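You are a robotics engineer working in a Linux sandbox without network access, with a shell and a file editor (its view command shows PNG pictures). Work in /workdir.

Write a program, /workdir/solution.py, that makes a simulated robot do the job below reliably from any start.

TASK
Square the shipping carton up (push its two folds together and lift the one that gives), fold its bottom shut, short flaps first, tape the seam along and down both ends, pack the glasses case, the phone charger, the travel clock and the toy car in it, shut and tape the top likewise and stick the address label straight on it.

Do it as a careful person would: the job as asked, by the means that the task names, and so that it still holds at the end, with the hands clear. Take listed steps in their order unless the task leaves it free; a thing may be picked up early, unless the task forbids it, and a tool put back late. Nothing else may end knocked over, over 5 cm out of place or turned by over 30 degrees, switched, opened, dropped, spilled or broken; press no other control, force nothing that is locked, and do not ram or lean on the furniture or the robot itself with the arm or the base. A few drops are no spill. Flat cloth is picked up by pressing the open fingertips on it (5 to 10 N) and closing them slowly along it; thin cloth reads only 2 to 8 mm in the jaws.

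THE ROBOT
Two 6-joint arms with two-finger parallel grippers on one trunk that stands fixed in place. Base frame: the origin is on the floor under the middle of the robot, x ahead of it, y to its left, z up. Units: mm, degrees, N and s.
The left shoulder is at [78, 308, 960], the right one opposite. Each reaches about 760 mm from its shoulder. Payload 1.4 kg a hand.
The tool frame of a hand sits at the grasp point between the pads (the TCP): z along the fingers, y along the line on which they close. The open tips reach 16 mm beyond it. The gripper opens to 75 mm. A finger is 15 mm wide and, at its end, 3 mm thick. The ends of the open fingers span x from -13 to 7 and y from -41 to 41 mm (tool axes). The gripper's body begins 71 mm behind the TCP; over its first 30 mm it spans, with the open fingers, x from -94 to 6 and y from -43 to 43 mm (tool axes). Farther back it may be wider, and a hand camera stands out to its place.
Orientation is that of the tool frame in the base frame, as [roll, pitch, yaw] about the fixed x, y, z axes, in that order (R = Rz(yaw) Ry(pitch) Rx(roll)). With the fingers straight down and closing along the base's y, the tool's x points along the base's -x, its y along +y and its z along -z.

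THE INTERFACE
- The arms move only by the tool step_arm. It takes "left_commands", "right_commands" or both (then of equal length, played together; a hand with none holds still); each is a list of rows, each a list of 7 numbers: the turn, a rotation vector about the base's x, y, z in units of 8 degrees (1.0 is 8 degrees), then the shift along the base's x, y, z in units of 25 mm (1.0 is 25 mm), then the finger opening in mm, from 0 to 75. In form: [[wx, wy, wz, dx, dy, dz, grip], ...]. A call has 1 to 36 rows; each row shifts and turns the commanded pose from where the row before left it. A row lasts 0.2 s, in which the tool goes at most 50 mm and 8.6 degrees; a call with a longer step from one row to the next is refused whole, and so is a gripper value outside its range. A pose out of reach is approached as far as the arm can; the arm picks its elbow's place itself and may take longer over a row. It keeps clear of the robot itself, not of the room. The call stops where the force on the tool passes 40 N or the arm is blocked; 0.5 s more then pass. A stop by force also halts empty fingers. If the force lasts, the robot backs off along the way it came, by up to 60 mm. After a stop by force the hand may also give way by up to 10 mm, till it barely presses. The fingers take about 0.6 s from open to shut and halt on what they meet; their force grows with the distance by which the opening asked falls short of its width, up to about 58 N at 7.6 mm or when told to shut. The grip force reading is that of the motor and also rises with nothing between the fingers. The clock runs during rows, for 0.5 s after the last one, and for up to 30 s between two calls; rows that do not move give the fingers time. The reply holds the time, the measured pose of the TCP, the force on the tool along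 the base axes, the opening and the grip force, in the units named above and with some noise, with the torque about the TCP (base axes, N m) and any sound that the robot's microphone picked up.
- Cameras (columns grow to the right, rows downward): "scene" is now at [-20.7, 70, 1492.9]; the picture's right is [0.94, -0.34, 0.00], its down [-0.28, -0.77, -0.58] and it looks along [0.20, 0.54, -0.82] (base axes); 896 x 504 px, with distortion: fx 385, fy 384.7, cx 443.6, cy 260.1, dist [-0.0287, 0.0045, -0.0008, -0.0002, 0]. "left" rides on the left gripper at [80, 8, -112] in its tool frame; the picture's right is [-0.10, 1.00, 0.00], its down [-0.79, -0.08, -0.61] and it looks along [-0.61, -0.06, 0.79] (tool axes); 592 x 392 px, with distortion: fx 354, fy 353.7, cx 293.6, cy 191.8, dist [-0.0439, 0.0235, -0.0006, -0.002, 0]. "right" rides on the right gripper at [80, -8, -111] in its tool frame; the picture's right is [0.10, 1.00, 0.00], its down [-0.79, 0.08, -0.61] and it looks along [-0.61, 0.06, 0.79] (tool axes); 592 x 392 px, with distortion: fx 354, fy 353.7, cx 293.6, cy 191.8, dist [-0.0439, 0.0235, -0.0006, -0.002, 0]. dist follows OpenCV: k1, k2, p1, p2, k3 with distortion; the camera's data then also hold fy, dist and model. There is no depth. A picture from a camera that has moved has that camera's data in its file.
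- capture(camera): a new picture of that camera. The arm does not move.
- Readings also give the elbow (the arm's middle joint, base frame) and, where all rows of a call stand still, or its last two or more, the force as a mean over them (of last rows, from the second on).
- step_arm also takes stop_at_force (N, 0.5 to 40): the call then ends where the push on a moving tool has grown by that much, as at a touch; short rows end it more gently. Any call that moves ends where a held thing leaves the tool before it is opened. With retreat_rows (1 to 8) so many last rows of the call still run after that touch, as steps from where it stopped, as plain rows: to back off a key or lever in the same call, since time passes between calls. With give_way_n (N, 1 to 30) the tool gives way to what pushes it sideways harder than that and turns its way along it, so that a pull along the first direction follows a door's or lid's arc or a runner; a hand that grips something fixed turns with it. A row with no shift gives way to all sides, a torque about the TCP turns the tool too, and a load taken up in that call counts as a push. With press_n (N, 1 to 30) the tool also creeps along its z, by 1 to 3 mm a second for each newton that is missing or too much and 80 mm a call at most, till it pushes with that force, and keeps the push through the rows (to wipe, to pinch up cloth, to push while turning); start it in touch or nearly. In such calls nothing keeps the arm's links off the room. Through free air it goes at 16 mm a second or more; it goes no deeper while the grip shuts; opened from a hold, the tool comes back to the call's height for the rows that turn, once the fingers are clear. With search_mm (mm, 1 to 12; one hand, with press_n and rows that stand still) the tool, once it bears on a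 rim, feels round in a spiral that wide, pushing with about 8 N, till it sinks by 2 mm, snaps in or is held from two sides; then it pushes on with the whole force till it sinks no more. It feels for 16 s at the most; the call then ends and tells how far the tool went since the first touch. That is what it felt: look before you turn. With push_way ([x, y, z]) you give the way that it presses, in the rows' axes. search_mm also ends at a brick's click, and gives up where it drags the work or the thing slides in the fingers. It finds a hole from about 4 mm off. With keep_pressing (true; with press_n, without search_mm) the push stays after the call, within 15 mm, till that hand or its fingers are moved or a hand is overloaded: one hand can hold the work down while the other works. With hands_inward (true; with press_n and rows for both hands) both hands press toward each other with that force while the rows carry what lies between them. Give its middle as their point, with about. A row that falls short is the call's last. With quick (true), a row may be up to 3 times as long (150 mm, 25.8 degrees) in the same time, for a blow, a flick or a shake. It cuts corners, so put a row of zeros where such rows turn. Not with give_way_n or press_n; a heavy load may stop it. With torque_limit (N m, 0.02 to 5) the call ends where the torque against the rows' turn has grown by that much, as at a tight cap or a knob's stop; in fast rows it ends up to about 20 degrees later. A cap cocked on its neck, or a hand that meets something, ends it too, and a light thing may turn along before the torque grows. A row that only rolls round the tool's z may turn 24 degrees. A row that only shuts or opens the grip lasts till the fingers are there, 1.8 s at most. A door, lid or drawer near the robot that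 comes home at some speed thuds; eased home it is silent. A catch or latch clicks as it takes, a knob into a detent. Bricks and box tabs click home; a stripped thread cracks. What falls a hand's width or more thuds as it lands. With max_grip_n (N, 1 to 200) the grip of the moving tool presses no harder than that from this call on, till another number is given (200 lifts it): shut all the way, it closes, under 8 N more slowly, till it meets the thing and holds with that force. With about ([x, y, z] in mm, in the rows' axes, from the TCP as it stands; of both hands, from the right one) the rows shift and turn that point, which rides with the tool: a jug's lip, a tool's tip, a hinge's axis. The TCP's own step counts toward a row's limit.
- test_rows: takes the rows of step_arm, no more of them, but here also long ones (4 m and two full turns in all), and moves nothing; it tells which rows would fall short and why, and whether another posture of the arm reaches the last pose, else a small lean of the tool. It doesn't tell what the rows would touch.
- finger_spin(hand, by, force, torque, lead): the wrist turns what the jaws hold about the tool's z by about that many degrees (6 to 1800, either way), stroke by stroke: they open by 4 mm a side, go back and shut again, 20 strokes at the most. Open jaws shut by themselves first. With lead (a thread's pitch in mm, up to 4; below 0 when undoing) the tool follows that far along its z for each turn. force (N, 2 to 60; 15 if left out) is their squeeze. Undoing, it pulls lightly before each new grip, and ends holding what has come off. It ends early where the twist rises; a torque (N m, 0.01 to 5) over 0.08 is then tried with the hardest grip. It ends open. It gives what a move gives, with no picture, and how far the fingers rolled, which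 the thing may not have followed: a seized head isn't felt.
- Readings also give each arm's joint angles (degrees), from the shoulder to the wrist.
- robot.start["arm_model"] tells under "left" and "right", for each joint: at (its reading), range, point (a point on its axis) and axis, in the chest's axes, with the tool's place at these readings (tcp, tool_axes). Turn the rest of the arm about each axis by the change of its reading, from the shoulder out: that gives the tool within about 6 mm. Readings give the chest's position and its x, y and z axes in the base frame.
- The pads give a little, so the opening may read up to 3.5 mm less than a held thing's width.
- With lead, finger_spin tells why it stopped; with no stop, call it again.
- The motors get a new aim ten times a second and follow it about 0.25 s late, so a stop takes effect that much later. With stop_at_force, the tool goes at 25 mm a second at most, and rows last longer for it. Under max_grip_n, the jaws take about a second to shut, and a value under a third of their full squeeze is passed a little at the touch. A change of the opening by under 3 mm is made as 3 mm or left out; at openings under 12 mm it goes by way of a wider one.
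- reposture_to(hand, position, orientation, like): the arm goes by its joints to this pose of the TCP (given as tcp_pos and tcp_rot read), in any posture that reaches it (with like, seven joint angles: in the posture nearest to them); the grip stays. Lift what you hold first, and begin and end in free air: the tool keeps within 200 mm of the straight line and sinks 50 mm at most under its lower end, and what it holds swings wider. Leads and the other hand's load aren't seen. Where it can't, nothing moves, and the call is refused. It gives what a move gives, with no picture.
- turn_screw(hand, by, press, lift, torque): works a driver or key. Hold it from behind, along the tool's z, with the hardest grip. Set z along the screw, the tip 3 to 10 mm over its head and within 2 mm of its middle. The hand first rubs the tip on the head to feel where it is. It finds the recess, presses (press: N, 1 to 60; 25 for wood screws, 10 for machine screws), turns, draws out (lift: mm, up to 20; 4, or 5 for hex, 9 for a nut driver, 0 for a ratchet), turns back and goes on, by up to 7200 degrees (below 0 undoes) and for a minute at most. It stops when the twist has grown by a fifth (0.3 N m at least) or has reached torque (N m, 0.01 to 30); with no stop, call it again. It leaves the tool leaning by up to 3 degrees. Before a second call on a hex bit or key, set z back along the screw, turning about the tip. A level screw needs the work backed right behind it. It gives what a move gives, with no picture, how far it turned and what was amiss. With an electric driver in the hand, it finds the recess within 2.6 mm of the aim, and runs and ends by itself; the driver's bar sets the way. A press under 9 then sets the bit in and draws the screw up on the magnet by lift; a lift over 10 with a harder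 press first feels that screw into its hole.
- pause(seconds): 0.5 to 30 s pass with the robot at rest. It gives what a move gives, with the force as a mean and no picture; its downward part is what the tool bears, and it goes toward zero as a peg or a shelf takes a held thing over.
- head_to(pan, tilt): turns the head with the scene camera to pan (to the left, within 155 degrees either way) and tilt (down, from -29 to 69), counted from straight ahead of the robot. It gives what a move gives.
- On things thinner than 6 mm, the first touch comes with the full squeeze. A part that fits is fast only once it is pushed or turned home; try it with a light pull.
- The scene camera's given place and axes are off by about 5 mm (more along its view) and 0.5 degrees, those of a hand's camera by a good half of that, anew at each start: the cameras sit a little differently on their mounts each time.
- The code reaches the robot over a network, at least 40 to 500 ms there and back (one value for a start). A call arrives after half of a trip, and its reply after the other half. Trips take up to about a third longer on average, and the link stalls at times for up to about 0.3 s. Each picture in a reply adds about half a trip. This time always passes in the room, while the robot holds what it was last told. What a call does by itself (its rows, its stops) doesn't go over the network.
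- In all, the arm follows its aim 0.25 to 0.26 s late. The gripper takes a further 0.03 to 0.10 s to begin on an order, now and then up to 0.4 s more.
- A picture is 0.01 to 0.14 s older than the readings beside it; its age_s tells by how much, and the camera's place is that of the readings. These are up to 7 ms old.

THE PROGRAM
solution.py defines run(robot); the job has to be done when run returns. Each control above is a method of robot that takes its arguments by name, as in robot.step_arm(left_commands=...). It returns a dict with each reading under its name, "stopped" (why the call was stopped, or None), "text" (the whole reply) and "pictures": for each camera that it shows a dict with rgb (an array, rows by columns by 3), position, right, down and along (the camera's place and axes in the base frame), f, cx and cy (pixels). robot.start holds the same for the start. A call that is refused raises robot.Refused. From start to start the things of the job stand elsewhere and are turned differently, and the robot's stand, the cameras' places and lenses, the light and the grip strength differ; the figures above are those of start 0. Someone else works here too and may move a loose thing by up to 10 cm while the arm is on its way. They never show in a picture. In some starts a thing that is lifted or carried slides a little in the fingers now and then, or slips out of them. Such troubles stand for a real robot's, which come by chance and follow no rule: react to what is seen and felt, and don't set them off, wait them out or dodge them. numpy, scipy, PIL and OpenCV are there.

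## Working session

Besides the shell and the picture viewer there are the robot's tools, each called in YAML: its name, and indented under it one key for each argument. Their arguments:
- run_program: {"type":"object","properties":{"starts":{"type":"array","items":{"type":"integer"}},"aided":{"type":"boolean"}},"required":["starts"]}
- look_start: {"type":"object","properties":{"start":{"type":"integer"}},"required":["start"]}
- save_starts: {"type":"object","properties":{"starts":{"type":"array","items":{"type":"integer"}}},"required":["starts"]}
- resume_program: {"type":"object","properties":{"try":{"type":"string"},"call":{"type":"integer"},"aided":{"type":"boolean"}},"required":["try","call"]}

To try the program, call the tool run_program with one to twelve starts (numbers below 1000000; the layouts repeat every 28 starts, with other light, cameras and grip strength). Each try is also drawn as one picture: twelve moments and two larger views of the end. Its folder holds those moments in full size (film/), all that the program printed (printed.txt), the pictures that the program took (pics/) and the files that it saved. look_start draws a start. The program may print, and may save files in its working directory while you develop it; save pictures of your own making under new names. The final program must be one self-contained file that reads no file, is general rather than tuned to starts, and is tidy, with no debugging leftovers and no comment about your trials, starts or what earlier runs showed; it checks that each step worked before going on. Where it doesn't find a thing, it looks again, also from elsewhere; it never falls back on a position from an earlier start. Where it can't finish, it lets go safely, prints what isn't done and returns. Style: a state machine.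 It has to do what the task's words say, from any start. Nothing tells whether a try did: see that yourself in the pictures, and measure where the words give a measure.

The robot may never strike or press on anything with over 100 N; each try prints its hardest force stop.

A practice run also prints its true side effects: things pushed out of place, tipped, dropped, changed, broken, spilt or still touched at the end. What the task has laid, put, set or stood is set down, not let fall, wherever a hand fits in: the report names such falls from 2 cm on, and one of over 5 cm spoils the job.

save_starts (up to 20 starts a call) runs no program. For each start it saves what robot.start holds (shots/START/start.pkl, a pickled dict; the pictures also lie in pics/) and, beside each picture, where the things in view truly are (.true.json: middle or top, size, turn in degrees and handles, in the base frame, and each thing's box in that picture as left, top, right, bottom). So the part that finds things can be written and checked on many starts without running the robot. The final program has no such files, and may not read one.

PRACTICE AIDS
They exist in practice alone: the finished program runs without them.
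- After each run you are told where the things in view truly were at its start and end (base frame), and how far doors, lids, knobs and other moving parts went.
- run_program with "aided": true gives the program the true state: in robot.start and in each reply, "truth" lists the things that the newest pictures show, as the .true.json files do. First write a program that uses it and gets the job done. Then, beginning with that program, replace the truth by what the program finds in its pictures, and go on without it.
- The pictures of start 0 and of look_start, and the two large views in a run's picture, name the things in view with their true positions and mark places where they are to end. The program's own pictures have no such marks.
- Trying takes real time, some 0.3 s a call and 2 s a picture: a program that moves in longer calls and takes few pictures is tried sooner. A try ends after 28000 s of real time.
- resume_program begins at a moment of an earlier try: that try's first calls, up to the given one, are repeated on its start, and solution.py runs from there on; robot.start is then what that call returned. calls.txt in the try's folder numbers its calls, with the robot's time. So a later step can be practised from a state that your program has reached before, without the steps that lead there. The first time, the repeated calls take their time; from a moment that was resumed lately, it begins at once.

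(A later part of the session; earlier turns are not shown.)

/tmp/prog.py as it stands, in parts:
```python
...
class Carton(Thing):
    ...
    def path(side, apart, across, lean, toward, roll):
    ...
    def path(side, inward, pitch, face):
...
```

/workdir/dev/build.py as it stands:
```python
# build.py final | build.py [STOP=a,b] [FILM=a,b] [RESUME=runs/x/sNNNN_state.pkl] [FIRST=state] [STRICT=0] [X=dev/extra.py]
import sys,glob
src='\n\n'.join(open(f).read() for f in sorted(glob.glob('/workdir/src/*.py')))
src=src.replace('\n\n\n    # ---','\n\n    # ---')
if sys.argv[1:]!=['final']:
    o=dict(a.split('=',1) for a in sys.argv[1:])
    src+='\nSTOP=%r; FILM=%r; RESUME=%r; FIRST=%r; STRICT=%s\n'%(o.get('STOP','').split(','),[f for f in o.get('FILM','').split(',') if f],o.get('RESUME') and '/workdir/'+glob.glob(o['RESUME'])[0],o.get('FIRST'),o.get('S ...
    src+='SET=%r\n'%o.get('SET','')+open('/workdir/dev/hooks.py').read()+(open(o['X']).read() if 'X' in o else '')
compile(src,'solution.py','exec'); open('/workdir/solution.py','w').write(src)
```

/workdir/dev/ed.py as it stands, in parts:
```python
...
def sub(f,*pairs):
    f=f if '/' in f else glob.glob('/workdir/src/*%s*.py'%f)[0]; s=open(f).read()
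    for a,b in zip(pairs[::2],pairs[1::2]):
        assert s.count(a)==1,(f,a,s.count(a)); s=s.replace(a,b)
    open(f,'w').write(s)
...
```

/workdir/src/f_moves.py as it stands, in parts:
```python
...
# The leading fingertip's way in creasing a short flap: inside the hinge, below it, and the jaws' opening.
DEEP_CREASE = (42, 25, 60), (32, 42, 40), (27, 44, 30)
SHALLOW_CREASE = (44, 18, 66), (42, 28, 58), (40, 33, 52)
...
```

```bash
cd /workdir && for s in 29 30 31 33 34 35 36 37 38 39 40; do echo "-- $s"; dev/L $s 250 | awk '/^== /{st=$2} st=="fold_short_flaps" && /insi/ && /w(29|30|31|28) /{print $1, $0}; st=="fold_short_flaps" && /insi/ {last=$0} st=="fold_short_flaps" && /seen.*\[84/{print last; print $0}' | sed -E 's/insi l [^ ]+ p[0-9]+ (w[0-9]+) r [^ ]+ p[0-9]+/\1/; s/C=.*//; s/seen [0-9]+ .*-> /seen /' | cut -c1-150; done
```

```text
-- 29
121 121 w30 w30 lbf=151 rbf=155 rw=87 
124 w75 w74 lbf=82 rbf=84 rw=87 
  seen (453 -11 -61.7) S c90 [83  0 77  0] 0.62 err [-8. -6.  1.] -0.7 
124 w75 w74 lbf=82 rbf=84 rw=87 
  seen (453 -11 -61.7) S c90 [83  0 77  0] 0.62 err [-8. -6.  1.] -0.7 
479 479 w28 w52 ltf=126 rtf=155 rw=89 
482 w75 w74 ltf=70 rtf=81 rw=89 
  seen (505 -108 -41.6) S c90 [71  0 75  0] 0.94 err [ 93. 110.   1.] -179.6 
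-- 30
120 120 w28 w31 lbf=155 rbf=152 
123 w75 w75 lbf=83 rbf=83 
  seen (467 170 -88.0) S c90 [66  0 82  0] 0.92 err [-2. -3.  1.] -1.0 lbf=83
504 504 w30 w52 ltf=128 rtf=152 rw=88 
507 w75 w73 ltf=69 rtf=80 rw=88 
  seen (455 -10 -47.0) S c90 [70  0 73  0] 0.89 err [110. 104.   1.] -179.0 
-- 31
111 111 w29 w30 lbf=154 rbf=152 rw=87 
114 w75 w75 lbf=81 rbf=80 rw=87 
  seen (455 106 -112.3) S c90 [71  0 80  0] 0.83 err [-8.  2.  1.] -1.3 lbf=81
-- 33
118 118 w30 w30 lbf=153 rbf=151 rw=88 
121 w75 w74 lbf=82 rbf=87 rw=87 
  seen (453 82 -104.8) S c90 [79  0 81  0] 0.89 err [ 9. -5.  1.] -1.8 
-- 34
133 133 w30 w28 lbf=154 rbf=155 rw=87 
136 w74 w73 lbf=82 rbf=87 rw=87 
  seen (514 -11 -107.8) S c90 [67  0 82  0] 0.88 err [-13.  -3.   1.] -1.8 
-- 35
206 206 w28 w28 lbf=154 rbf=159 rw=88 
209 w75 w74 lbf=85 rw=87 
  seen (444 161 -65.5) S c90 [86  0 87  0] 0.74 err [11. -5.  1.] -0.5 lbf=85
209 w75 w74 lbf=85 rw=87 
  seen (444 161 -65.5) S c90 [86  0 87  0] 0.74 err [11. -5.  1.] -0.5 lbf=85
-- 36
118 118 w28 w30 lbf=155 rbf=154 rw=87 
121 w74 w73 lbf=83 rbf=84 rw=87 
  seen (465 186 -78.6) S c90 [85  0 85  0] 0.83 err [-3. -1.  1.] -2.6 lbf=83
-- 37
153 153 w30 w30 lbf=154 rbf=156 rw=87 
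156 w75 w75 lbf=84 rbf=85 rw=87 
  seen (468 195 -114.9) S c90 [79  0 82  0] 0.82 err [ 0. -6.  1.] -1.9 lbf=84
-- 38
162 162 w31 w30 lbf=153 rbf=153 rw=88 
165 w74 w74 lbf=83 rbf=83 rw=88 
  seen (403 89 -60.4) S c90 [84  0 85  0] 0.82 err [-7. -4.  1.] -0.4 lbf=83
505 w75 w74 ltf=70 rtf=79 
  seen (433 11 -45.3) S c90 [72  0 79  0] 0.97 err [104. 106.   1.] -179.3 
-- 39
136 136 w30 w30 lbf=152 rbf=155 rw=88 
139 w75 w74 lbf=81 rbf=82 rw=88 
  seen (456 131 -66.1) S c90 [85  0 83  0] 0.73 err [ 2. -6.  1.] -1.1 lbf=81
139 w75 w74 lbf=81 rbf=82 rw=88 
  seen (456 131 -66.1) S c90 [85  0 83  0] 0.73 err [ 2. -6.  1.] -1.1 lbf=81
-- 40
118 118 w30 w30 lbf=153 rbf=152 rw=87 
121 w74 w72 lbf=81 rbf=81 rw=87 
  seen (448 38 -118.3) S c90 [70  0 82  0] 0.80 err [-12.   4.   1.] -1.3 
```

```bash
cd /workdir && cat dev/ed.py && python - <<'E'
import sys; sys.path.insert(0,'dev')
from ed import *
sub('f_moves','DEEP_CREASE = (42, 25, 60), (32, 42, 40), (27, 44, 30)','DEEP_CREASE = (42, 25, 60), (32, 42, 40), (27, 44, 30), (20, 44, 22), (14, 44, 15), (27, 44, 34)')
E
python dev/build.py RESUME='runs/079_start31/s0089*' STOP=tape STRICT=1 && echo ok
```

```text
import glob
def sub(f,*pairs):
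    f=f if '/' in f else glob.glob('/workdir/src/*%s*.py'%f)[0]; s=open(f).read()
    for a,b in zip(pairs[::2],pairs[1::2]):
        assert s.count(a)==1,(f,a,s.count(a)); s=s.replace(a,b)
    open(f,'w').write(s)
def put(f,text,after=None):
    """replace (or add) each def/class in text, at its indentation"""
    import re
    f=f if '/' in f else glob.glob('/workdir/src/*%s*.py'%f)[0]; L=open(f).read().rstrip('\n').split('\n')
    N=text.strip('\n').split('\n'); ind=len(N[0])-len(N[0].lstrip())
    def spans(L):
        out={}
        for i,l in enumerate(L):
            m=re.match(' {%d}(def|class) (\\w+)'%ind,l)
            if m:
                a=i
                while a and L[a-1].strip().startswith('@'): a-=1
                b=i+1
                while b<len(L) and (not L[b].strip() or len(L[b])-len(L[b].lstrip())>ind): b+=1
                while not L[b-1].strip(): b-=1
                out.setdefault(m[2],[]).append((a,b))
        return out
    for name,((a,b),) in spans(N).items():
        S=spans(L)
        if name in S: assert len(S[name])==1,name; (c,d),=S[name]; L[c:d]=N[a:b]
        else: d=S[after][-1][1] if after else len(L); L[d:d]=['']*(1 if ind else 2)+N[a:b]
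        after=name
    open(f,'w').write('\n'.join(L)+'\n')
ok
```

resume_program:
  try: "079_start31"
  call: 89
  aided: true

```text
start 31: the program ran to its end; ended at 359 s after 71 calls; force stops 0; side effects: none; picture: runs/080_start31/film.png
truly, at the start (base frame, mm): glasses case middle [478.0, -279.0, 762.0], turned -87.0 degrees; shipping carton inside top [429.0, 145.0, 818.0], turned -112.0 degrees; phone charger middle [386.0, -203.0, 758.0], turned -93.0 degrees; travel clock middle [383.0, -278.0, 772.0], turned -84.0 degrees; toy car middle [385.0, -356.0, 763.0], turned -86.0 degrees; address label middle [600.0, -232.0, 815.0], turned -75.0 degrees; shipping carton back bottom flap middle [332.0, 23.0, 751.0], turned to 0.0 degrees (shut 90.0, open 0.0); shipping carton right bottom flap middle [322.0, -11.0, 744.0], turned to -0.0 degrees (shut 90.0, open 0.0); lost property tray middle [432.0, -280.0, 747.0], turned -89.0 degrees; shipping carton front bottom flap middle [388.0, 162.0, 742.0], turned to 0.0 degrees (shut 90.0, open 0.0); shipping carton back wall middle [414.0, -10.0, 751.0], turned to 178.0 degrees (shut 90.0, open 0.0); shipping carton right wall middle [401.0, -43.0, 744.0], turned to 2.0 degrees (shut 90.0, open 0.0); shipping carton left bottom flap middle [404.0, 193.0, 748.0], turned to 0.0 degrees (shut 90.0, open 0.0); shipping carton right top flap middle [480.0, -74.0, 744.0], turned to -0.0 degrees (shut 90.0, open 0.0); shipping carton left wall middle [483.0, 162.0, 748.0], turned to 2.0 degrees (shut 90.0, open 0.0); shipping carton back top flap middle [497.0, -43.0, 751.0], turned to 0.0 degrees (shut 90.0, open 0.0)
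truly, at the end (base frame, mm): shipping carton middle [341.0, 15.0, 866.0], turned -60.0 degrees; glasses case middle [478.0, -279.0, 762.0], turned -87.0 degrees; shipping carton inside top [407.0, 53.0, 911.0], turned -60.0 degrees; phone charger middle [386.0, -203.0, 758.0], turned -93.0 degrees; travel clock middle [384.0, -278.0, 772.0], turned -84.0 degrees; toy car middle [385.0, -356.0, 763.0], turned -86.0 degrees; address label middle [600.0, -232.0, 815.0], turned -75.0 degrees; shipping carton left bottom flap middle [371.0, 113.0, 912.0], turned to 91.8 degrees (shut 90.0, open 0.0); shipping carton back bottom flap middle [477.0, 86.0, 955.0], turned to 0.6 degrees (shut 90.0, open 0.0)
truly, parts that move: shipping carton back bottom flap turns from 90 (shut) to 0 (open) degrees: 0 at the start, -2.6 to 7.1 on the way, 0.6 at the end; shipping carton right bottom flap turns from 90 (shut) to 0 (open) degrees: -0 at the start, -0 to 168.4 on the way, 91.4 at the end; shipping carton front bottom flap turns from 90 (shut) to 0 (open) degrees: 0 at the start, -1.6 to 90.4 on the way, 45.4 at the end; shipping carton back wall turns from 90 (shut) to 0 (open) degrees: 178 at the start, 45 to 178 on the way, 92.6 at the end; shipping carton right wall turns from 90 (shut) to 0 (open) degrees: 2 at the start, 2 to 135 on the way, 87.4 at the end; shipping carton left bottom flap turns from 90 (shut) to 0 (open) degrees: 0 at the start, 0 to 168.3 on the way, 91.8 at the end; shipping carton right top flap turns from 90 (shut) to 0 (open) degrees: -0 at the start, -0 to -0 on the way, -0 at the end; shipping carton left wall turns from 90 (shut) to 0 (open) degrees: 2 at the start, 2 to 135 on the way, 87.4 at the end
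160 fold_long_flaps a long flap still stands up
```

```bash
cd /workdir && dev/L 31 200 | sed -n '12,90p'
```

```text
107 insi l -5,-2,5 p5 w75 r 5,6,5 p5 w75 lbf=72 rbf=70 rw=87 C=391,133,866/-111/90
108 insi l -4,-1,1 p5 w75 r 3,6,1 p5 w75 rbf=88 rw=87 C=391,132,866/-111/90
109 insi l -5,-1,-2 p5 w60 r 1,3,-1 p4 w61 lbf=124 rbf=124 rw=87 C=391,132,866/-112/90
110 insi l -7,-2,-3 p4 w40 r 1,5,0 p4 w40 lbf=144 rbf=142 rw=87 C=391,132,866/-112/90
111 insi l -6,1,-4 p4 w30 r -2,2,-4 p4 w30 lbf=153 rbf=152 rw=87 C=390,132,866/-112/90
112 insi l -6,1,-6 p3 w21 r -3,0,-6 p4 w22 lbf=162 rbf=161 rw=87 C=389,132,866/-112/90
113 insi l -7,1,-6 p2 w15 r -4,0,-8 p3 w14 lbf=168 rbf=168 rw=87 C=388,132,867/-112/90
114 insi l -7,-2,-5 p2 w34 r -1,4,0 p2 w34 lbf=152 rbf=148 rw=87 C=389,131,866/-112/90
115 insi l -1,-4,4 p0 w64 r 2,5,4 p0 w64 lbf=120 rbf=119 rw=87 C=391,133,866/-112/90
116 insi l 0,-1,3 p0 w75 r -2,2,-1 p0 w75 lbf=98 rbf=98 rw=87 C=391,133,866/-113/90
117 insi l 0,0,4 p0 w75 r -2,3,1 p0 w75 lbf=98 rbf=98 rw=87 C=391,133,866/-113/90
  seen 119 (453 103 -110.6) S c90 [84  0 84  0] -> (451 104 -113.7) S c90 [93  0 95  0] 0.83 err [-10.   2.   1.] -0.7 
  seen 119 (453 103 -110.6) S c88 [0 0 0 0] -> (453 105 -113.1) S c88 [0 0 0 0] 0.62 err [-8.  4.  1.] -0.1 
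== fold_long_flaps 119 t 259.2 cpu 33.8
  plan l 25/24 [ 42 -21   0] r 25/25 [ 45 -16   0]
125 perf l 1,-1,0 p0 w75 r -1,4,1 p0 w75  C=340,11,866/-58/90
  seen 128 (395 47 -57.5) S c90 [93  0 95  0] -> (400 55 -57.2) S c90 [93  0 95  0] 0.86 err [-5.  2.  1.] 0.8 
  seen 128 (451 104 -113.7) S c90 [93  0 95  0] -> (424 69 -129.4) S c90 [93  0 95  0] 0.22 err [ 25. 106.   1.] -71.4 
  plan l 25/23 [ 24 -31 222] r 25/24 [ 32   5 120   1   0]
133 insi l 0,-1,0 p0 w0 r 0,0,-1 p0 w0  C=340,11,866/-58/90
134 insi l -1,-2,1 p2 w0 r 4,5,4 p2 w0 kbf=4 rw=87 C=342,12,866/-58/90
135 insi l -4,-3,3 p5 w0 r 4,3,1 p5 w0 kbf=5 rw=87 C=353,18,862/-58/74
136 insi l 3,-1,3 p6 w0 r 2,2,-1 p5 w0 kbf=7 fbf=3 rw=87 C=351,16,861/-58/73
137 insi l 9,3,-1 p7 w0 r -3,-1,-4 p4 w0 kbf=7 fbf=6 ftf=3 rw=87 C=346,13,860/-58/72
138 insi l 19,11,-10 p8 w0 r -6,-3,-7 p3 w0 fbf=7 ftf=6 rw=87 C=343,11,858/-58/72
139 insi l 26,15,-5 p9 w0 r -8,-5,-8 p3 w0 fbf=6 ftf=12 rw=87 C=340,9,856/-58/73
140 insi l 26,15,-5 p10 w0 r -8,-5,-8 p4 w0 fbf=6 ftf=12 rw=87 C=340,9,856/-58/74
141 insi l 26,15,-6 p12 w0 r -7,-4,-8 p6 w0 fbf=6 ftf=12 rw=87 C=340,10,856/-58/74
142 insi l 26,15,-6 p13 w0 r -7,-4,-7 p7 w0 fbf=5 ftf=12 rw=87 C=340,10,856/-58/74
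143 insi l 43,26,-22 p14 w0 r -5,0,-5 p4 w0 ftf=4 rw=92 C=332,8,866/-59/90
144 insi l 28,38,-54 p14 w0 r -15,-7,-11 p0 w0  C=323,2,866/-57/90
145 insi l 11,5,-15 p0 w0 r -10,-9,-10 p0 w0 rw=87 C=315,-8,868/-58/83
146 insi l 0,-1,0 p0 w0 r -4,-4,-6 p0 w0 rw=87 C=318,-6,866/-57/90
147 insi l 1,-2,-1 p0 w0 r 2,2,0 p0 w0 rw=87 C=323,0,866/-58/90
148 insi l 1,-2,-1 p0 w0 r 2,1,1 p0 w0 rw=87 C=323,0,866/-58/90
149 insi l -1,-3,1 p2 w0 r 5,5,3 p2 w0 fbf=5 rw=87 C=336,10,868/-59/91
150 insi l -1,-4,1 p5 w0 r 4,5,4 p4 w0 fbf=13 rw=87 C=336,12,870/-60/91
151 insi l 0,-4,0 p6 w0 r 1,4,2 p5 w0 fbf=20 rw=87 C=337,13,872/-60/92
152 insi l 0,-4,0 p5 w0 r -2,2,-1 p5 w0 fbf=31 rw=87 C=337,13,867/-60/90
153 insi l 0,-4,1 p3 w0 r -3,1,-1 p5 w0 ktf=3 fbf=42 rw=87 C=337,13,866/-60/90
154 insi l 1,-3,1 p2 w0 r -2,1,-2 p5 w0 ktf=3 fbf=58 rw=87 C=337,13,866/-60/90
155 insi l 1,-3,1 p1 w0 r -2,1,-2 p5 w0 ktf=3 fbf=73 rw=87 C=337,13,866/-60/90
156 insi l 2,-2,2 p0 w0 r -2,1,-4 p6 w0 ktf=3 rw=87 C=337,13,866/-60/90
157 insi l 0,-2,0 p0 w0 r 2,3,1 p0 w0 fbf=53 rw=87 C=340,14,866/-60/90
158 insi l 0,-2,0 p0 w0 r 3,2,2 p0 w0 fbf=45 rw=87 C=341,15,866/-60/90
  seen 160 (400 55 -57.2) S c90 [93 46 95 46] -> (405 56 -60.7) S c90 [93  3 95 45] 0.73 err [-3.  3.  1.] -0.7 
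  seen 160 (400 55 -57.2) S c90 [93  0 95  0] -> (406 57 -61.9) S c90 [93  0 95  0] 0.46 err [-3.  5.  1.] -1.9 
  seen 160 (400 55 -57.2) S c90 [93 46 95 46] -> (405 56 -60.7) S c90 [93  3 95 45] 0.73 err [-3.  3.  1.] -0.7 
  seen 160 (400 55 -57.2) S c90 [93  0 95  0] -> (406 57 -61.9) S c90 [93  0 95  0] 0.46 err [-3.  5.  1.] -1.9 
SETBACK a long flap still stands up ['fold_long_flaps']
```

```bash
cd /workdir && for s in 29 30 33 34 35 36 37 38 39 40; do echo "-- $s"; dev/L $s 250 | awk '/^== /{st=$2; if(st=="fold_long_flaps") printf "\n%s:",$3} st=="fold_long_flaps" && /insi/ {k=0;f=0;t="";for(i=1;i<=NF;i++){if($i~/^k[bt]f=/){split($i,a,"=");if(a[2]>k)k=a[2]} if($i~/^f[bt]f=/){split($i,a,"=");if(a[2]>f)f=a[2]} if($i~/^C=/){n=split($i,a,"/");t=a[n]-90}}; printf " %d/%d%s",k,f,(t>1||t<-1)?"("t")":""}' ; echo; done
```

```text
-- 29

126: 0/0 4/0(-2) 12/0(-3) 21/0(-3) 24/0(-2) 25/3(-2) 27/10 31/10 79/7 0/5 0/4 54/0 49/0 49/0 49/0 48/5 48/14 48/24 48/34 48/46 48/58 48/71 48/3 48/56 48/45
484: 0/0 3/5 11/5 11/6 12/6 12/6 13/5 15/5 26/5 69/4 0/4 0/4 53/0 48/0 48/0 48/0 48/5 48/15 48/28 48/38 48/49 48/60 48/74 48/0 48/59 48/45
-- 30

125: 0/0 5/0 14/0 27/0 28/0 30/4 46/4 64/4 73/4 0/4 54/0 46/0 46/0 46/0 45/5 45/14(2) 45/24(2) 45/32 45/46 45/59 45/73 45/0 45/54 45/45
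509: 0/0 3/0 7/3 8/3 8/3 8/3 10/4 11/4 12/5 12/5 6/5 8/5 10/5 0/0 0/0 0/0 0/3 0/5 0/5(3) 0/5(7) 0/10(7) 0/10(7) 0/11(8) 0/11(8) 4/11(9) 4/11(9) 4/11(9) 4/12(9) 0/12(8) 0/12 0/12 0/12 0/13 0/13 0/13 0/14 0/10 0/0()
556: 0/0 3/3 11/4 20/4 23/4 24/4 24/4 25/4 26/5 11/5 11/5 11/0(-3) 11/0 11/0 11/0 11/5 11/10(3) 11/15(4) 11/15(7) 11/15 11/15 11/15 11/15 11/11 11/9 11/10 11/11 11/11 11/11 11/8 11/4(8) 11/4
600: 11/4 12/7 18/7 19/7 19/8 20/7 20/8 20/8 12/10 12/10 12/10 12/10 12/10 12/6 11/4 11/4 11/4 11/6 11/14 11/15(4) 11/15 11/15 11/15 11/15 11/16 11/9 11/6 11/6 11/5(6) 11/5
-- 33

123: 0/0 3/0 5/0(-17) 8/3(-18) 8/5(-19) 8/5(-19) 8/6(-19) 5/12(-17) 5/12(-17) 5/12(-17) 4/12(-17) 0/12(-15) 0/12(-15) 0/12(-15) 0/12(-14) 0/18 0/19 0/6(-12) 0/6(-3) 0/0 0/0 0/4 0/13 0/18 3/18(3) 8/19(2) 8/19(2) 10/19 10/19 3/18 3/18 3/8 3/8 3/8 3/8 4/8 0/8(14) 0/8(7)
180: 0/7 4/7 5/7(-20) 6/8(-21) 6/10(-22) 6/10(-22) 0/12(-21) 0/11(-21) 0/11(-21) 0/11(-21) 0/11(-19) 0/11(-19) 0/12(-18) 0/12(-17) 0/19(-2) 0/7 0/7(-8) 0/7 0/7 0/7 0/10 0/17 0/18(3) 3/18(4) 7/18(5) 9/18(4) 9/18(3) 10/19(2) 3/19 3/18 3/8 3/8 3/8 3/8 10/8 0/8(14) 0/8(8)
227: 0/8 4/8 6/8(-19) 6/7(-20) 7/8(-19) 8/9(-19) 10/11(-19) 11/11(-19) 12/11(-19) 14/11(-19) 18/11(-19) 18/11(-19) 19/11(-19) 19/11(-19) 6/10(-5) 6/9(-4) 6/9(-5) 6/9(-5) 6/7 6/7(-8) 6/7 6/7 6/7 6/9 6/17 6/18(3) 6/18(4) 9/19(4) 9/19(4) 10/19(3) 10/19(3) 6/11 6/11 6/11 6/8 6/8 6/8 6/8 6/8 6/8(16) 6/8
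-- 34

138: 0/0 3/0 5/3(-12) 7/3(-12) 9/4(-11) 9/5(-12) 7/10(-11) 0/14(-8) 0/17 0/17 0/17 0/15 0/12 0/5(-9) 0/5 0/5 0/5 0/4 0/14 0/19(3) 4/19(3) 6/19 4/19 4/19 4/19 4/11 3/10 0/8 0/8 0/8 0/8 10/8 0/8(10) 0/8(5)
195: 0/8 4/8 12/8(-2) 20/8(-2) 20/8(-2) 21/8(-2) 21/8(-2) 22/9(-2) 22/12 10/10 8/8 8/10(-14) 8/7 8/7 8/7 8/9 8/18 8/20(2) 8/20(3) 9/20(2) 10/21 10/21 9/21 10/22 8/9 8/9 8/9 8/9 8/9 8/9(12) 8/9
239: 8/9 10/9 18/9 20/9 21/9 21/9 22/9 22/9 20/10 20/10 20/10 10/9 10/9 10/9 10/9 9/9 9/9(-14) 9/9(-5) 9/9 9/9 9/10 9/18 9/20(3) 9/21(4) 10/22(4) 12/23(3) 12/24(3) 12/26(3) 9/77 9/4 9/0 9/57 9/48
-- 35

211: 0/0 4/0 13/0(-2) 26/0 37/0 48/0 60/0 75/0 0/0 56/0 46/0 46/0 46/0 46/4 46/15(2) 46/25 46/36 46/48 46/61 46/80 46/0 46/58 46/46
-- 36

123: 0/0 5/0 13/0 26/0(-2) 28/0 44/5 62/5 71/5 0/5 52/0 46/0 46/0 46/0 45/4 45/15(2) 45/24 45/34 45/46 45/59 45/72 45/0 45/56 45/45
-- 37

158: 0/0 3/0 5/0(-20) 5/0(-21) 5/5(-22) 5/9(-21) 4/9(-21) 4/9(-21) 4/10(-21) 0/11(-21) 0/11(-21) 0/11(-19) 0/11(-19) 0/18 0/6 0/5(-11) 0/5(-2) 0/5 0/5 0/5 0/13 0/14(3) 0/20(3) 5/21 3/8 0/8 0/8 0/8 0/8 0/8 0/8 0/8 9/7 0/7(10) 0/7(4)
214: 0/7 3/7 6/7(-16) 8/7(-16) 8/7(-18) 5/7(-19) 5/7(-19) 5/7(-19) 5/8(-18) 0/12(-15) 0/13(-13) 0/17 0/6 0/6(-10) 0/6(-3) 0/6 0/6 0/8 0/17 0/22(2) 3/30 4/40 4/55 4/73 0/8 0/54 0/46
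252: 0/46 4/46 0/46(-35) 0/51(-47) 0/56(-49) 0/62(-53) 0/45(-90) 0/45(-90) 0/45(-90) 0/45(-90) 0/45(-90) 0/45(-90) 0/45(-90) 0/45(-90) 0/45(-90) 0/45(-90) 0/45(-90) 0/45(-90) 0/45(-90) 0/45(-90) 3/44(-90) 0/44(-90) 0/44(-90)
-- 38

167: 0/0 5/0 13/0(-2) 24/0(-2) 26/0(-2) 28/7 29/7 50/4(-2) 69/6 77/6 0/5 50/0 46/0 46/0 46/0 46/5 46/14 45/26 45/37 45/46 45/60 45/73 45/0 45/56 45/46
507: 0/0 0/4 11/4 14/4 14/4 14/4 15/4 16/5 18/5 18/5 15/6 6/6 6/6 7/0 6/0 6/0 6/0 6/6 6/9(3) 6/9(8) 6/9(10) 6/9(8) 6/9(8) 6/9(8) 6/9(8) 6/11(7) 6/11(7) 6/11(7) 6/11(6) 6/11 6/11 6/12 6/12 6/12 6/8(3) 6/0
552: 6/0 7/5 14/5 18/5 18/5 18/5 19/5 20/5 20/6 21/6 14/8 9/8 9/8 9/0 9/0 9/0 9/0 9/4 9/10 9/11(2) 9/12 9/12 9/12 9/12 9/7 9/10 9/10 9/10 9/10 9/9 9/0(5) 9/0
594: 8/0 9/0 16/0 16/0 17/0 17/0 18/0 18/0 10/5 10/5 10/5 10/5 9/5 9/5 9/5 10/0 9/0 9/0 9/0 9/5 9/11 9/12(2) 9/12(7) 9/12 9/12 9/12 9/12 9/7 9/8 9/8 9/0(5) 9/0
-- 39

141: 0/0 3/0 5/0(-16) 6/0(-17) 6/5(-18) 0/7(-18) 0/12(-16) 0/12(-16) 0/12(-16) 0/12(-16) 0/17 0/7 0/5(-7) 0/5 0/5 0/5 0/3(2) 0/12(5) 0/13(11) 4/14(12) 8/19(12) 8/20(11) 11/20(10) 11/21(10) 14/23(9) 15/25(9) 15/27(8) 0/7 0/7 9/0 0/57 0/50
195: 0/50 3/49 12/48 15/48 20/48 22/48 14/48 14/48 14/48 14/48 8/48 8/48 8/48 8/48 8/48 8/48(-6) 8/48 8/48 8/48 8/48 8/48 8/48 8/48 8/50 8/62 8/74 8/7 8/51 8/47
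235: 8/47 8/47 16/47 22/47 26/47(-2) 33/47 56/47 70/47 0/47 50/47 46/47 46/47 46/47 46/47 45/47 45/47 45/47 45/50 45/59 45/74 45/8 45/51 45/51
-- 40

123: 0/0 4/4 14/5 27/5 30/5 32/5 33/5 36/4 39/5 43/5 55/4 0/4 0/3 51/0 48/0 48/0 48/0 48/3(5) 48/4(22) 48/4(23) 48/6(21) 48/8(20) 48/9(20) 48/9(20) 48/10(20) 47/16(20) 47/36(19) 47/46(18) 47/46(18) 47/28 0/0()
166: 47/28 47/28 47/28 48/28 55/28 63/28 73/28 85/28 0/28 60/28 50/28 50/28 50/28 50/28 50/28 50/28 50/28 50/28 50/35 50/47 50/71(-4) 49/34 49/31
200: 49/57 49/60 49/42 49/42 49/42 49/48 49/54 52/55 52/55 52/55 52/55 53/55 53/55 53/55 53/55 51/34 50/34 63/34 63/34 65/34 65/34 65/34 64/34 64/42 64/52 64/64 63/81 51/44 51/40
```

```bash
cd /workdir; dev/L 30 150 | sed -n '/== fold_long_flaps 509/,/SETB/p' | head -32; dev/L 29 150 | sed -n '/== fold_long_flaps 484/,/== tape/p' | head -32
```

```text
== fold_long_flaps 509 t 1194.0 cpu 268.0
  plan l 22/17 [ 35 -43 130] r 15/15 [ 28  -1 179   3   0]
516 insi l -5,1,-9 p0 w0 r 4,2,6 p0 w36 ltf=82 rtf=80 C=401,-62,792/132/90
517 insi l -7,3,-13 p2 w0 r 3,1,2 p4 w35 ktf=3 ltf=88 rtf=80 C=401,-62,792/132/90
518 insi l -1,9,-12 p5 w0 r 4,2,3 p6 w36 ktf=7 ftf=3 ltf=88 rtf=80 C=401,-62,792/132/90
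519 insi l 6,16,-9 p7 w0 r 4,2,3 p7 w36 ktf=8 ftf=3 ltf=88 rtf=80 C=401,-62,792/132/90
520 insi l 5,15,-10 p8 w0 r 4,2,3 p6 w36 ktf=8 ftf=3 ltf=88 rtf=80 C=400,-62,792/132/90
521 insi l 4,14,-10 p10 w0 r 4,1,3 p6 w36 ktf=8 ftf=3 ltf=88 rtf=80 C=400,-62,792/132/90
522 insi l 9,16,-8 p11 w0 r 1,-2,2 p5 w36 ktf=10 ftf=4 ltf=89 rtf=81 C=398,-66,792/132/90
523 insi l 8,15,-8 p12 w0 r 1,-2,2 p5 w36 ktf=11 ftf=4 rtf=81 C=397,-66,792/132/90
524 insi l 5,12,-10 p13 w0 r -2,-5,2 p6 w36 ktf=12 ftf=5 rtf=81 C=394,-69,792/132/90
525 insi l 14,20,-15 p14 w0 r -2,-5,1 p5 w36 ktf=12 ftf=5 rtf=81 C=394,-69,792/132/90
526 insi l 22,31,-24 p14 w0 r -3,-7,1 p5 w36 ktf=6 ftf=5 rtf=80 C=393,-71,792/132/90
527 insi l 27,38,-18 p14 w0 r -4,-7,1 p5 w36 ktf=8 ftf=5 rtf=80 C=392,-71,792/132/90
528 insi l 21,44,-39 p14 w0 r -8,-12,0 p5 w36 ktf=10 ftf=5 rtf=80 C=388,-77,792/135/90
529 insi l 5,20,-27 p0 w0 r -9,-18,-2 p0 w36 rtf=80 C=380,-88,792/135/89
530 insi l -5,1,-9 p0 w0 r 3,-3,3 p0 w36 ltf=68 rtf=80 rw=89 C=387,-88,792/135/90
531 insi l -8,2,-9 p0 w0 r 4,0,5 p0 w36 ltf=68 rtf=80 C=387,-88,792/135/90
532 insi l -8,2,-9 p0 w0 r 3,-1,10 p0 w0 ftf=3 ltf=68 rtf=80 C=387,-88,792/135/90
533 insi l -14,1,-16 p2 w0 r 5,-3,10 p2 w0 ftf=5 ltf=68 rtf=80 C=400,-81,792/138/90
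534 insi l -11,4,-16 p4 w0 r 6,-3,19 p5 w0 ftf=5 ltf=68 rtf=80 C=405,-79,801/139/93
535 insi l -6,10,-16 p4 w0 r 11,-1,29 p7 w0 ftf=5 ltf=69 rtf=80 C=413,-76,810/140/97
536 insi l -3,12,-17 p4 w0 r 8,0,33 p8 w0 ftf=10 ltf=69 rtf=80 C=415,-74,810/142/97
537 insi l -3,12,-17 p5 w0 r 9,1,33 p9 w0 ftf=10 ltf=69 rtf=80 C=415,-73,811/142/97
538 insi l -3,12,-17 p6 w0 r 11,3,34 p11 w0 ftf=11 ltf=69 rtf=80 C=415,-72,812/142/98
539 insi l -3,12,-16 p7 w0 r 12,5,35 p12 w0 ftf=11 ltf=70 rtf=80 C=416,-72,813/142/98
540 insi l -2,13,-17 p7 w0 r 6,1,42 p14 w0 ktf=4 ftf=11 ltf=70 rtf=80 C=416,-71,816/142/99
541 insi l -2,13,-17 p8 w0 r 6,1,42 p14 w0 ktf=4 ftf=11 ltf=70 rtf=80 C=416,-71,816/142/99
542 insi l -2,13,-17 p9 w0 r 6,1,42 p14 w0 ktf=4 ftf=11 ltf=70 rtf=80 C=416,-71,816/142/99
543 insi l -3,12,-17 p10 w0 r 6,1,42 p14 w0 ktf=4 ftf=12 ltf=71 rtf=81 C=416,-71,816/142/99
544 insi l -3,12,-17 p9 w0 r -2,-8,46 p14 w0 ftf=12 ltf=71 rtf=81 C=416,-72,813/142/98
545 insi l -3,11,-16 p10 w0 r -10,-22,31 p14 w0 ftf=12 ltf=71 rtf=81 C=418,-74,792/143/90
== fold_long_flaps 484 t 1068.0 cpu 232.6
  plan l 14/10 [ 32 -44 246] r 14/13 [ 25  -9 162   3   0]
489 insi l 1,-1,1 p0 w0 r -2,2,3 p0 w36 ltf=84 rtf=81 C=463,-161,792/138/90
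490 insi l -3,-2,-3 p2 w0 r -1,1,3 p4 w36 ktf=3 ftf=5 ltf=87 rtf=81 C=463,-161,792/138/90
491 insi l -1,1,-3 p5 w0 r -1,2,4 p7 w36 ktf=11 ftf=5 ltf=87 rtf=81 C=463,-161,792/138/90
492 insi l 6,8,-2 p7 w0 r 0,2,4 p8 w36 ktf=11 ftf=6 ltf=87 rtf=81 C=463,-161,792/138/90
493 insi l 14,15,-6 p8 w0 r 0,2,4 p7 w36 ktf=12 ftf=6 ltf=87 rtf=81 C=463,-161,792/138/90
494 insi l 13,14,-7 p9 w0 r 0,2,4 p7 w36 ktf=12 ftf=6 ltf=87 rtf=82 C=463,-161,792/138/90
495 insi l 12,14,-8 p11 w0 r 0,2,4 p7 w36 ktf=13 ftf=5 ltf=87 rtf=82 C=463,-162,792/138/90
496 insi l 10,11,-8 p12 w0 r 0,2,4 p7 w37 ktf=15 ftf=5 ltf=87 rtf=82 C=462,-162,792/139/90
497 insi l 11,14,-12 p13 w0 r -1,1,3 p7 w37 ktf=26 ftf=5 ltf=87 rtf=83 C=461,-164,792/140/90
498 insi l 3,8,-22 p14 w0 r -2,0,3 p6 w36 ktf=69 ftf=4 ltf=88 rtf=88 C=460,-165,792/141/90
499 insi l 6,11,-19 p12 w0 r -2,-2,3 p5 w36 ftf=4 C=460,-165,792/141/90
500 insi l 10,14,-5 p12 w0 r -2,-3,2 p5 w36 ftf=4 C=460,-165,792/141/90
501 insi l 5,5,-5 p0 w0 r 1,1,1 p0 w36 ktf=53 ltf=88 rtf=87 C=460,-165,792/141/90
502 insi l 0,0,1 p0 w0 r -1,2,-1 p0 w36 ktf=48 ltf=87 rtf=86 C=460,-165,792/141/90
503 insi l -1,-1,0 p0 w0 r 0,0,-1 p0 w36 ktf=48 ltf=87 rtf=86 C=460,-165,792/141/90
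504 insi l -1,-1,0 p0 w0 r -1,0,-1 p0 w0 ktf=48 ltf=87 rtf=86 C=460,-165,792/141/90
505 insi l -4,0,-3 p2 w0 r 0,0,0 p2 w0 ktf=48 ftf=5 ltf=87 rtf=86 C=460,-166,792/141/90
506 insi l -4,-2,-4 p5 w0 r 0,1,1 p5 w0 ktf=48 ftf=15 ltf=87 rtf=86 C=460,-165,794/141/91
507 insi l -5,-3,-3 p5 w0 r 1,2,-2 p7 w0 ktf=48 ftf=28 ltf=87 rtf=86 C=460,-166,793/141/90
508 insi l -3,-3,-1 p4 w0 r 0,0,-3 p6 w0 ktf=48 ftf=38 ltf=87 rtf=86 C=460,-166,792/141/90
509 insi l -4,-2,-1 p3 w0 r -1,0,-4 p6 w0 ktf=48 ftf=49 ltf=87 rtf=87 C=460,-166,792/141/90
510 insi l -2,-2,0 p2 w0 r -2,-2,-3 p6 w0 ktf=48 ftf=60 ltf=88 rtf=88 C=460,-166,792/141/90
511 insi l -2,-1,-2 p1 w0 r -2,-3,-3 p6 w0 ktf=48 ftf=74 ltf=89 rtf=89 C=460,-166,792/141/90
512 insi l -1,-1,-2 p0 w0 r -3,-3,-5 p7 w0 ktf=48 C=460,-166,792/141/90
513 insi l -2,-2,0 p0 w0 r -1,0,-1 p0 w0 ktf=48 ftf=59 ltf=87 rtf=88 C=460,-166,792/141/90
514 insi l -2,-2,0 p0 w0 r -1,0,-2 p0 w0 ktf=48 ftf=45 ltf=87 rtf=87 C=460,-166,792/141/90
  seen 516 (505 -108 -41.6) S c90 [71 46 75 46] -> (500 -113 -39.7) S c90 [86 46 85 50] 0.96 err [ 89. 112.   1.] -180.7 
  seen 516 (505 -108 -41.6) S c90 [71  0 75  0] -> (476 -143 -37.6) S c90 [15  0 33  0] 0.31 err [63. 83.  1.] -178.6 
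== tape 516 t 1120.1 cpu 238.0
```

```bash
cd /workdir && for s in 29 30 31 32 33 34 35 36 37 38 39 40; do awk -v s=$s '{bad=0; e=0; for(i=1;i<=NF;i++){ if(e && $i>3) bad=1; if($i=="=") e=1}; if(bad) print s, $0}' runs/079_start$s/settle.txt; done; grep -E '^51[0-6]' runs/079_start30/settle.txt; sed -n '510,517p' runs/079_start30/calls.txt | cut -c1-200
```

```text
29 94 fold_short_flaps l2.4 r3.2 l4.1 l3.6 l2.9 = 5.6 1.0
29 201 tape l3.6 l4.4 l4.7 l3.2 = 4.3
29 235 tape l5.3 l8.4 l6.9 l5.0 = 3.7
29 541 tape l28.4 r2.2 l21.4 l6.3 r2.1 l6.6 r2.0 = 3.2 2.0
29 549 tape l3.8 l3.0 l5.4 l3.0 = 6.0
29 560 recover l10.9 l8.1 l11.3 l12.7 = 13.3
29 570 tape l13.1 l22.1 l22.6 l20.9 = 21.9
29 579 tape l19.4 l21.9 l25.6 l24.9 = 24.3
29 586 tape l20.0 l14.9 l2.7 l5.2 = 4.1
29 593 tape l11.7 l4.0 l3.7 l4.1 = 4.9
29 602 tape l37.8 r66.8 l18.7 r51.4 l9.4 r46.6 l7.2 r45.4 = 3.5 45.5
30 186 tape l32.0 r4.3 l13.3 l9.3 l2.0 = 3.6 1.1
30 235 tape l11.8 l8.0 l7.1 l7.5 = 7.6
30 255 tape l12.7 r3.5 l6.5 l6.8 l6.5 = 6.4 1.0
30 263 tape l4.7 l4.4 l4.2 l4.1 = 4.1
30 272 tape l9.9 l6.5 l6.2 l7.2 = 6.0
30 305 tape l13.3 r4.0 l10.8 r2.9 l9.6 r3.6 l6.8 r2.3 = 6.8 2.5
30 322 tape l10.4 l9.6 l3.0 l2.8 = 4.6
30 351 tip_over l11.2 l9.0 l9.0 l8.9 = 9.0
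30 425 pack l8.7 l10.7 l10.0 l8.3 = 7.7 0.6
30 438 pack r3.0 r4.3 r4.3 r2.9 = 4.1
30 455 pack r9.1 r2.0 r4.1 r3.4 = 4.3
30 465 pack r4.0 r1.3 r1.7 r5.3 = 3.2
30 514 fold_long_flaps l4.7 r2.9 l9.3 r2.6 l10.7 r3.9 l10.3 r4.2 = 10.1 2.3
30 561 fold_long_flaps l5.5 r12.7 l10.2 r7.0 l10.5 r2.4 l10.4 = 10.4 1.8
30 605 fold_long_flaps l9.2 r3.8 l8.4 l9.1 l8.8 = 9.3 1.6
32 59 square_up l2.9 r5.8 r4.9 l2.1 r2.1 = 1.7 6.5
34 201 fold_long_flaps l2.6 r3.5 l2.7 r2.7 l4.8 l2.5 = 4.9 1.4
35 72 square_up l14.1 l11.6 l5.7 l3.2 = 3.6
35 188 fold_short_flaps r4.7 r2.1 r2.5 r4.2 = 1.6 3.4
35 277 tape l20.5 r6.7 l3.0 r2.1 l2.4 l2.3 = 3.1 1.2
35 365 tip_over l4.0 r9.3 l6.4 r4.9 r6.0 l2.0 = 3.4 0.4
35 412 pack r6.1 r4.1 r2.8 r2.6 = 3.7
35 452 pack r1.4 r3.0 r1.9 r2.8 = 3.3
36 75 square_up l2.6 l1.2 l2.7 l1.9 = 3.8
36 183 tape l19.2 r5.7 r4.9 r3.7 r2.1 = 1.9 3.2
36 227 tape l60.0 l45.8 l45.9 l45.9 = 45.9
36 236 tape l45.6 l42.3 l42.1 l37.1 = 37.2
36 243 tape l34.2 l35.6 l30.5 l28.3 = 28.2
36 250 tape l19.9 l19.9 l20.5 l20.4 = 20.3
36 259 tape l24.1 r4.0 l30.0 r2.7 l28.5 l29.0 = 29.1 1.2
36 267 tape l24.7 l24.0 l23.9 l23.9 = 23.9
36 276 tape l28.7 l21.0 l17.4 l17.3 = 16.0
36 288 tape l33.5 r2.4 l54.3 l54.3 l54.3 = 54.3 1.4
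36 299 tape l38.1 r3.3 l39.4 l39.8 l39.2 = 38.9 1.0
36 310 tape l61.6 l45.4 l44.9 l44.9 = 44.9
36 317 tape l35.3 l34.4 l29.9 l30.0 = 29.6
36 324 tape l19.0 l19.3 l19.4 l19.8 = 20.1
36 333 tape l24.6 r2.2 l18.1 l23.3 l23.3 = 23.3 0.7
36 341 tape l17.1 l18.3 l18.3 l18.3 = 18.3
36 350 tape l25.4 l19.9 l17.3 l17.2 = 17.0
36 361 tape l60.7 l46.8 l47.0 l47.4 = 47.4
36 370 tape l45.4 l45.0 l44.9 l44.9 = 44.9
36 377 tape l38.3 l25.5 l23.6 l22.3 = 19.1
36 384 tape l16.6 l17.2 l17.6 l17.4 = 17.2
36 393 tape l19.1 l15.8 l15.8 l15.8 = 15.8 0.7
36 403 recover l19.1 l15.8 l15.3 l14.6 = 15.0
37 299 tape l19.3 r3.8 l21.5 r6.9 l20.9 r5.6 l18.8 r2.9 = 18.8 2.8
37 331 tape l6.8 r19.4 l2.6 r19.4 r18.0 r17.3 = 1.3 16.8
38 58 square_up r3.8 l2.1 r2.4 l2.4 r5.5 r3.0 = 1.9 3.6
38 67 square_up l4.3 r2.2 l2.4 r5.7 l3.1 r4.7 r4.0 = 1.9 3.4
38 328 tape l34.9 r3.8 l23.1 r5.4 l8.1 r3.3 l5.9 r3.4 = 5.4 4.5
39 59 square_up r4.7 r2.7 r1.8 r1.2 = 3.6
39 357 tape l30.2 r3.1 l3.1 r2.4 l4.3 r2.2 l3.1 r2.7 = 2.5 4.1
39 402 pack l8.2 r3.4 r3.6 r6.6 r2.4 = 1.1 5.8
39 430 pack r3.6 r3.0 r11.6 r5.7 = 3.7
39 461 pack r2.7 r4.7 r3.4 r6.2 = 5.3
40 242 fold_short_flaps l11.2 r9.2 l7.4 l6.6 l6.2 = 5.5 1.8
514 fold_long_flaps l4.7 r2.9 l9.3 r2.6 l10.7 r3.9 l10.3 r4.2 = 10.1 2.3
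510 1202.3 s step_arm
511 1203.2 s step_arm
512 1204.0 s step_arm
513 1204.8 s step_arm
514 1205.7 s step_arm
515 1205.8 s capture
516 1209.4 s step_arm
517 1210.7 s step_arm
```

```bash
cd /workdir && grep -h -E '>>' runs/079_start{29,30,36,37,40}/log.txt | grep -v -E 'heard: (rip|snap)|^  >> [0-9]+ *$' | cut -c1-330 | head -40
```

```text
  >> 209 left hand out of reach, approached as far as the arm can: row 17 (row 17: the arm would meet the robot's body; short by 6.0 mm and 1.0 degrees)
  >> 374 stopped in row 3 (right hand): the held thing left the tool; the commanded pose is now the measured one
  >> 550 left hand out of reach, approached as far as the arm can: row 2 (row 2: the arm would meet the other arm; short by 12.0 mm and 2.0 degrees)
  >> 551 left hand out of reach, approached as far as the arm can: row 2 (row 2: the arm would meet the other arm; short by 6.0 mm and 1.0 degrees)
  >> 552 right hand out of reach, approached as far as the arm can: row 1 (row 1: the arm would meet the other arm; short by 50.0 mm and 8.0 degrees)
  >> 553 the left forearm leant on something, up to 7 N
  >> 611 left hand out of reach, approached as far as the arm can: row 2 (row 2: the arm would meet the other arm; short by 6.0 mm and 1.0 degrees)
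  >> 208 left hand out of reach, approached as far as the arm can: row 18 (row 18: the arm would meet the robot's body; short by 7.0 mm and 1.0 degrees)
  >> 552 stopped in row 3 (right hand): the force on the tool passed its limit at 44 N (the readings are from after the stop); the commanded pose is now the measured one
  >> 218 stopped in row 6 (left hand): the held thing left the tool; the commanded pose is now the measured one
  >> 352 stopped in row 7 (left hand): the held thing left the tool; the commanded pose is now the measured one
  >> 406 stopped in row 8 (left hand): the force on the tool passed its limit at 54 N (the readings are from after the stop); the commanded pose is now the measured one
  >> 323 heard: thud
  >> 370 right hand out of reach, approached as far as the arm can: row 20 (row 20: the arm would meet the robot's body; short by 4.0 mm and 0.0 degrees)
  >> 162 stopped in row 3 (right hand): the force on the tool passed its limit at 40 N (the readings are from after the stop); the commanded pose is now the measured one
  >> 259 left hand out of reach, approached as far as the arm can: row 7 (row 7: joint 4 at its end (1 is at the shoulder); short by 7.0 mm and 2.0 degrees)
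  >> 260 left hand out of reach, approached as far as the arm can: row 1 (row 1: joint 4 at its end (1 is at the shoulder); short by 22.0 mm and 8.0 degrees)
  >> 262 left hand out of reach, approached as far as the arm can: row 1 (row 1: joint 4 at its end (1 is at the shoulder); short by 20.0 mm and 8.0 degrees)
  >> 263 left hand out of reach, approached as far as the arm can: row 1 (row 1: joint 4 at its end (1 is at the shoulder); short by 21.0 mm and 8.0 degrees)
  >> 265 left hand out of reach, approached as far as the arm can: row 1 (row 1: joint 4 at its end (1 is at the shoulder); short by 20.0 mm and 8.0 degrees)
```

```bash
cd /workdir && dev/L 36 170 | sed -n '/== tape 1/,/== tape 23/p' | grep -v '>>' | head -60
```

```text
== tape 161 t 376.7 cpu 103.4
  plan l 25/25 [  2   0 163 228]
  found 164 gun 0.78 [-0.8  1.5] 0
  plan l 25/25 [ 0 60]
  plan l 25/25 [ 0 60]
170 take l -3,0,0 p0 w60 kbf=45 fbf=45 lbf=87 rbf=87 C=416,91,866/-43/90
175 set_ l 1,0,1 p0 w22 kbf=45 fbf=45 lbf=87 rbf=87 C=416,91,866/-43/90
  handle 5.1
177 take l 9,3,9 p0 w22 kbf=45 fbf=45 lbf=87 rbf=87 C=416,91,866/-43/90 G[-6. -1. -3.]
  plan l 14/14 [48] r 25/22 [ 66  30  92 150]
  handle 5.1
  plan l 14/14 [48] r 25/22 [ 66  30  92 150]
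186 tape r -1,-4,-6 p14 w0 kbf=45 ftf=3 C=419,91,866/-41/90 G[-5.  3.  0.]
187 tape l -2,-1,1 p0 w22 kbf=45 ftf=3 C=419,91,866/-41/90 G[-5.  3. -0.]
192 tape l 1,2,0 p0 w22 r 3,-2,-2 p0 w0  C=418,89,866/-45/90 G[-4.  3. -1.]
197 put_ l 5,2,5 p0 w22  C=418,89,866/-45/90 G[-4. -1. -5.]
198 put_ l -6,-2,-6 p0 w60  C=418,89,866/-45/90
  seen 200 (467 148 -43.0) S c90 [90 90 90 90] -> (471 143 -45.1) S c90 [90 90 90 90] 0.88 err [-2. -0.  1.] -0.1 
  seen 200 (467 148 -43.0) S c90 [83 45 82 44] -> (470 144 -45.5) S c90 [86 80 83 79] 0.73 err [-3.  1.  1.] -0.5 
  tape ##########.
  tape #####
SETBACK the tape has not stuck all the way ['tape']
== recover 201 t 467.8 cpu 110.4
202 back l -4,-1,-2 p0 w60  C=418,89,866/-45/90
203 back r -6,1,2 p0 w0  C=418,89,866/-45/90
  seen 205 (471 143 -45.1) S c90 [90 90 90 90] -> (471 143 -45.7) S c90 [90 90 90 90] 0.88 err [-2.  0.  1.] -0.7 
== tape 205 t 473.5 cpu 110.8
  plan l 25/25 [  2   0 163 228]
  found 209 gun 0.75 [3.8 0.9] -0
  plan l 25/25 [ 0 60]
  plan l 25/25 [ 0 60]
215 take l 0,1,0 p0 w60  C=418,89,866/-45/90
216 set_ l 0,1,-1 p0 w22  C=418,89,866/-45/90
  handle 5.9
218 take l 0,0,0 p0 w0  C=418,89,866/-45/90 G[-22. -19. -84.]
SETBACK the arm was stopped (stopped in row 6 (left hand): the held thing left the tool; the commanded pose is now the measured one) ['tape', 'take_gun', 'go']
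== recover 218 t 492.1 cpu 112.2
219 back l -25,-10,-37 p0 w0  C=418,89,866/-45/90
220 back r 0,0,0 p0 w0  C=418,89,866/-45/90
  seen 222 (471 143 -45.7) S c90 [90 90 90 90] -> (471 143 -45.5) S c90 [90 90 90 90] 0.83 err [-2.  0.  1.] -0.5 
== tape 222 t 498.3 cpu 112.5
  plan l 25/25 [  2  -1 172 229]
  found 229 gun 0.44 [17.4 20.1] -0
  found 231 gun 0.73 [2.7 2.8] 1
  plan l 25/25 [  4   1 172 226]
  found 238 gun 0.72 [0.  1.2] 0
  plan l 25/25 [ 0 60]
  plan l 25/25 [ 0 60]
246 take l -16,-4,-12 p0 w60  C=418,89,866/-45/90
251 set_ l -11,-9,-12 p0 w22  C=418,89,866/-45/90
  handle 8.7
253 take l -19,-7,-14 p0 w22  C=418,89,866/-45/90 G[ 8.  7. 13.]
  plan l 20/20 [48] r 25/22 [ 66  30  94 159]
  handle 8.5
  plan l 20/20 [48] r 25/22 [ 66  30  94 159]
262 tape r -5,-7,-5 p14 w0  C=422,93,866/-45/90 G[ -3. -16. -11.]
263 tape l 12,20,7 p0 w22  C=422,93,866/-45/90 G[ -3. -18. -10.]
270 tape l 0,19,-8 p0 w22 r 1,0,-4 p0 w0  C=427,96,866/-49/90 G[ -3. -13. -12.]
278 put_ l -2,-1,-8 p0 w22  C=427,96,866/-49/90 G[11.  5. 11.]
279 put_ l -15,-4,-20 p0 w60  C=427,96,866/-49/90
```

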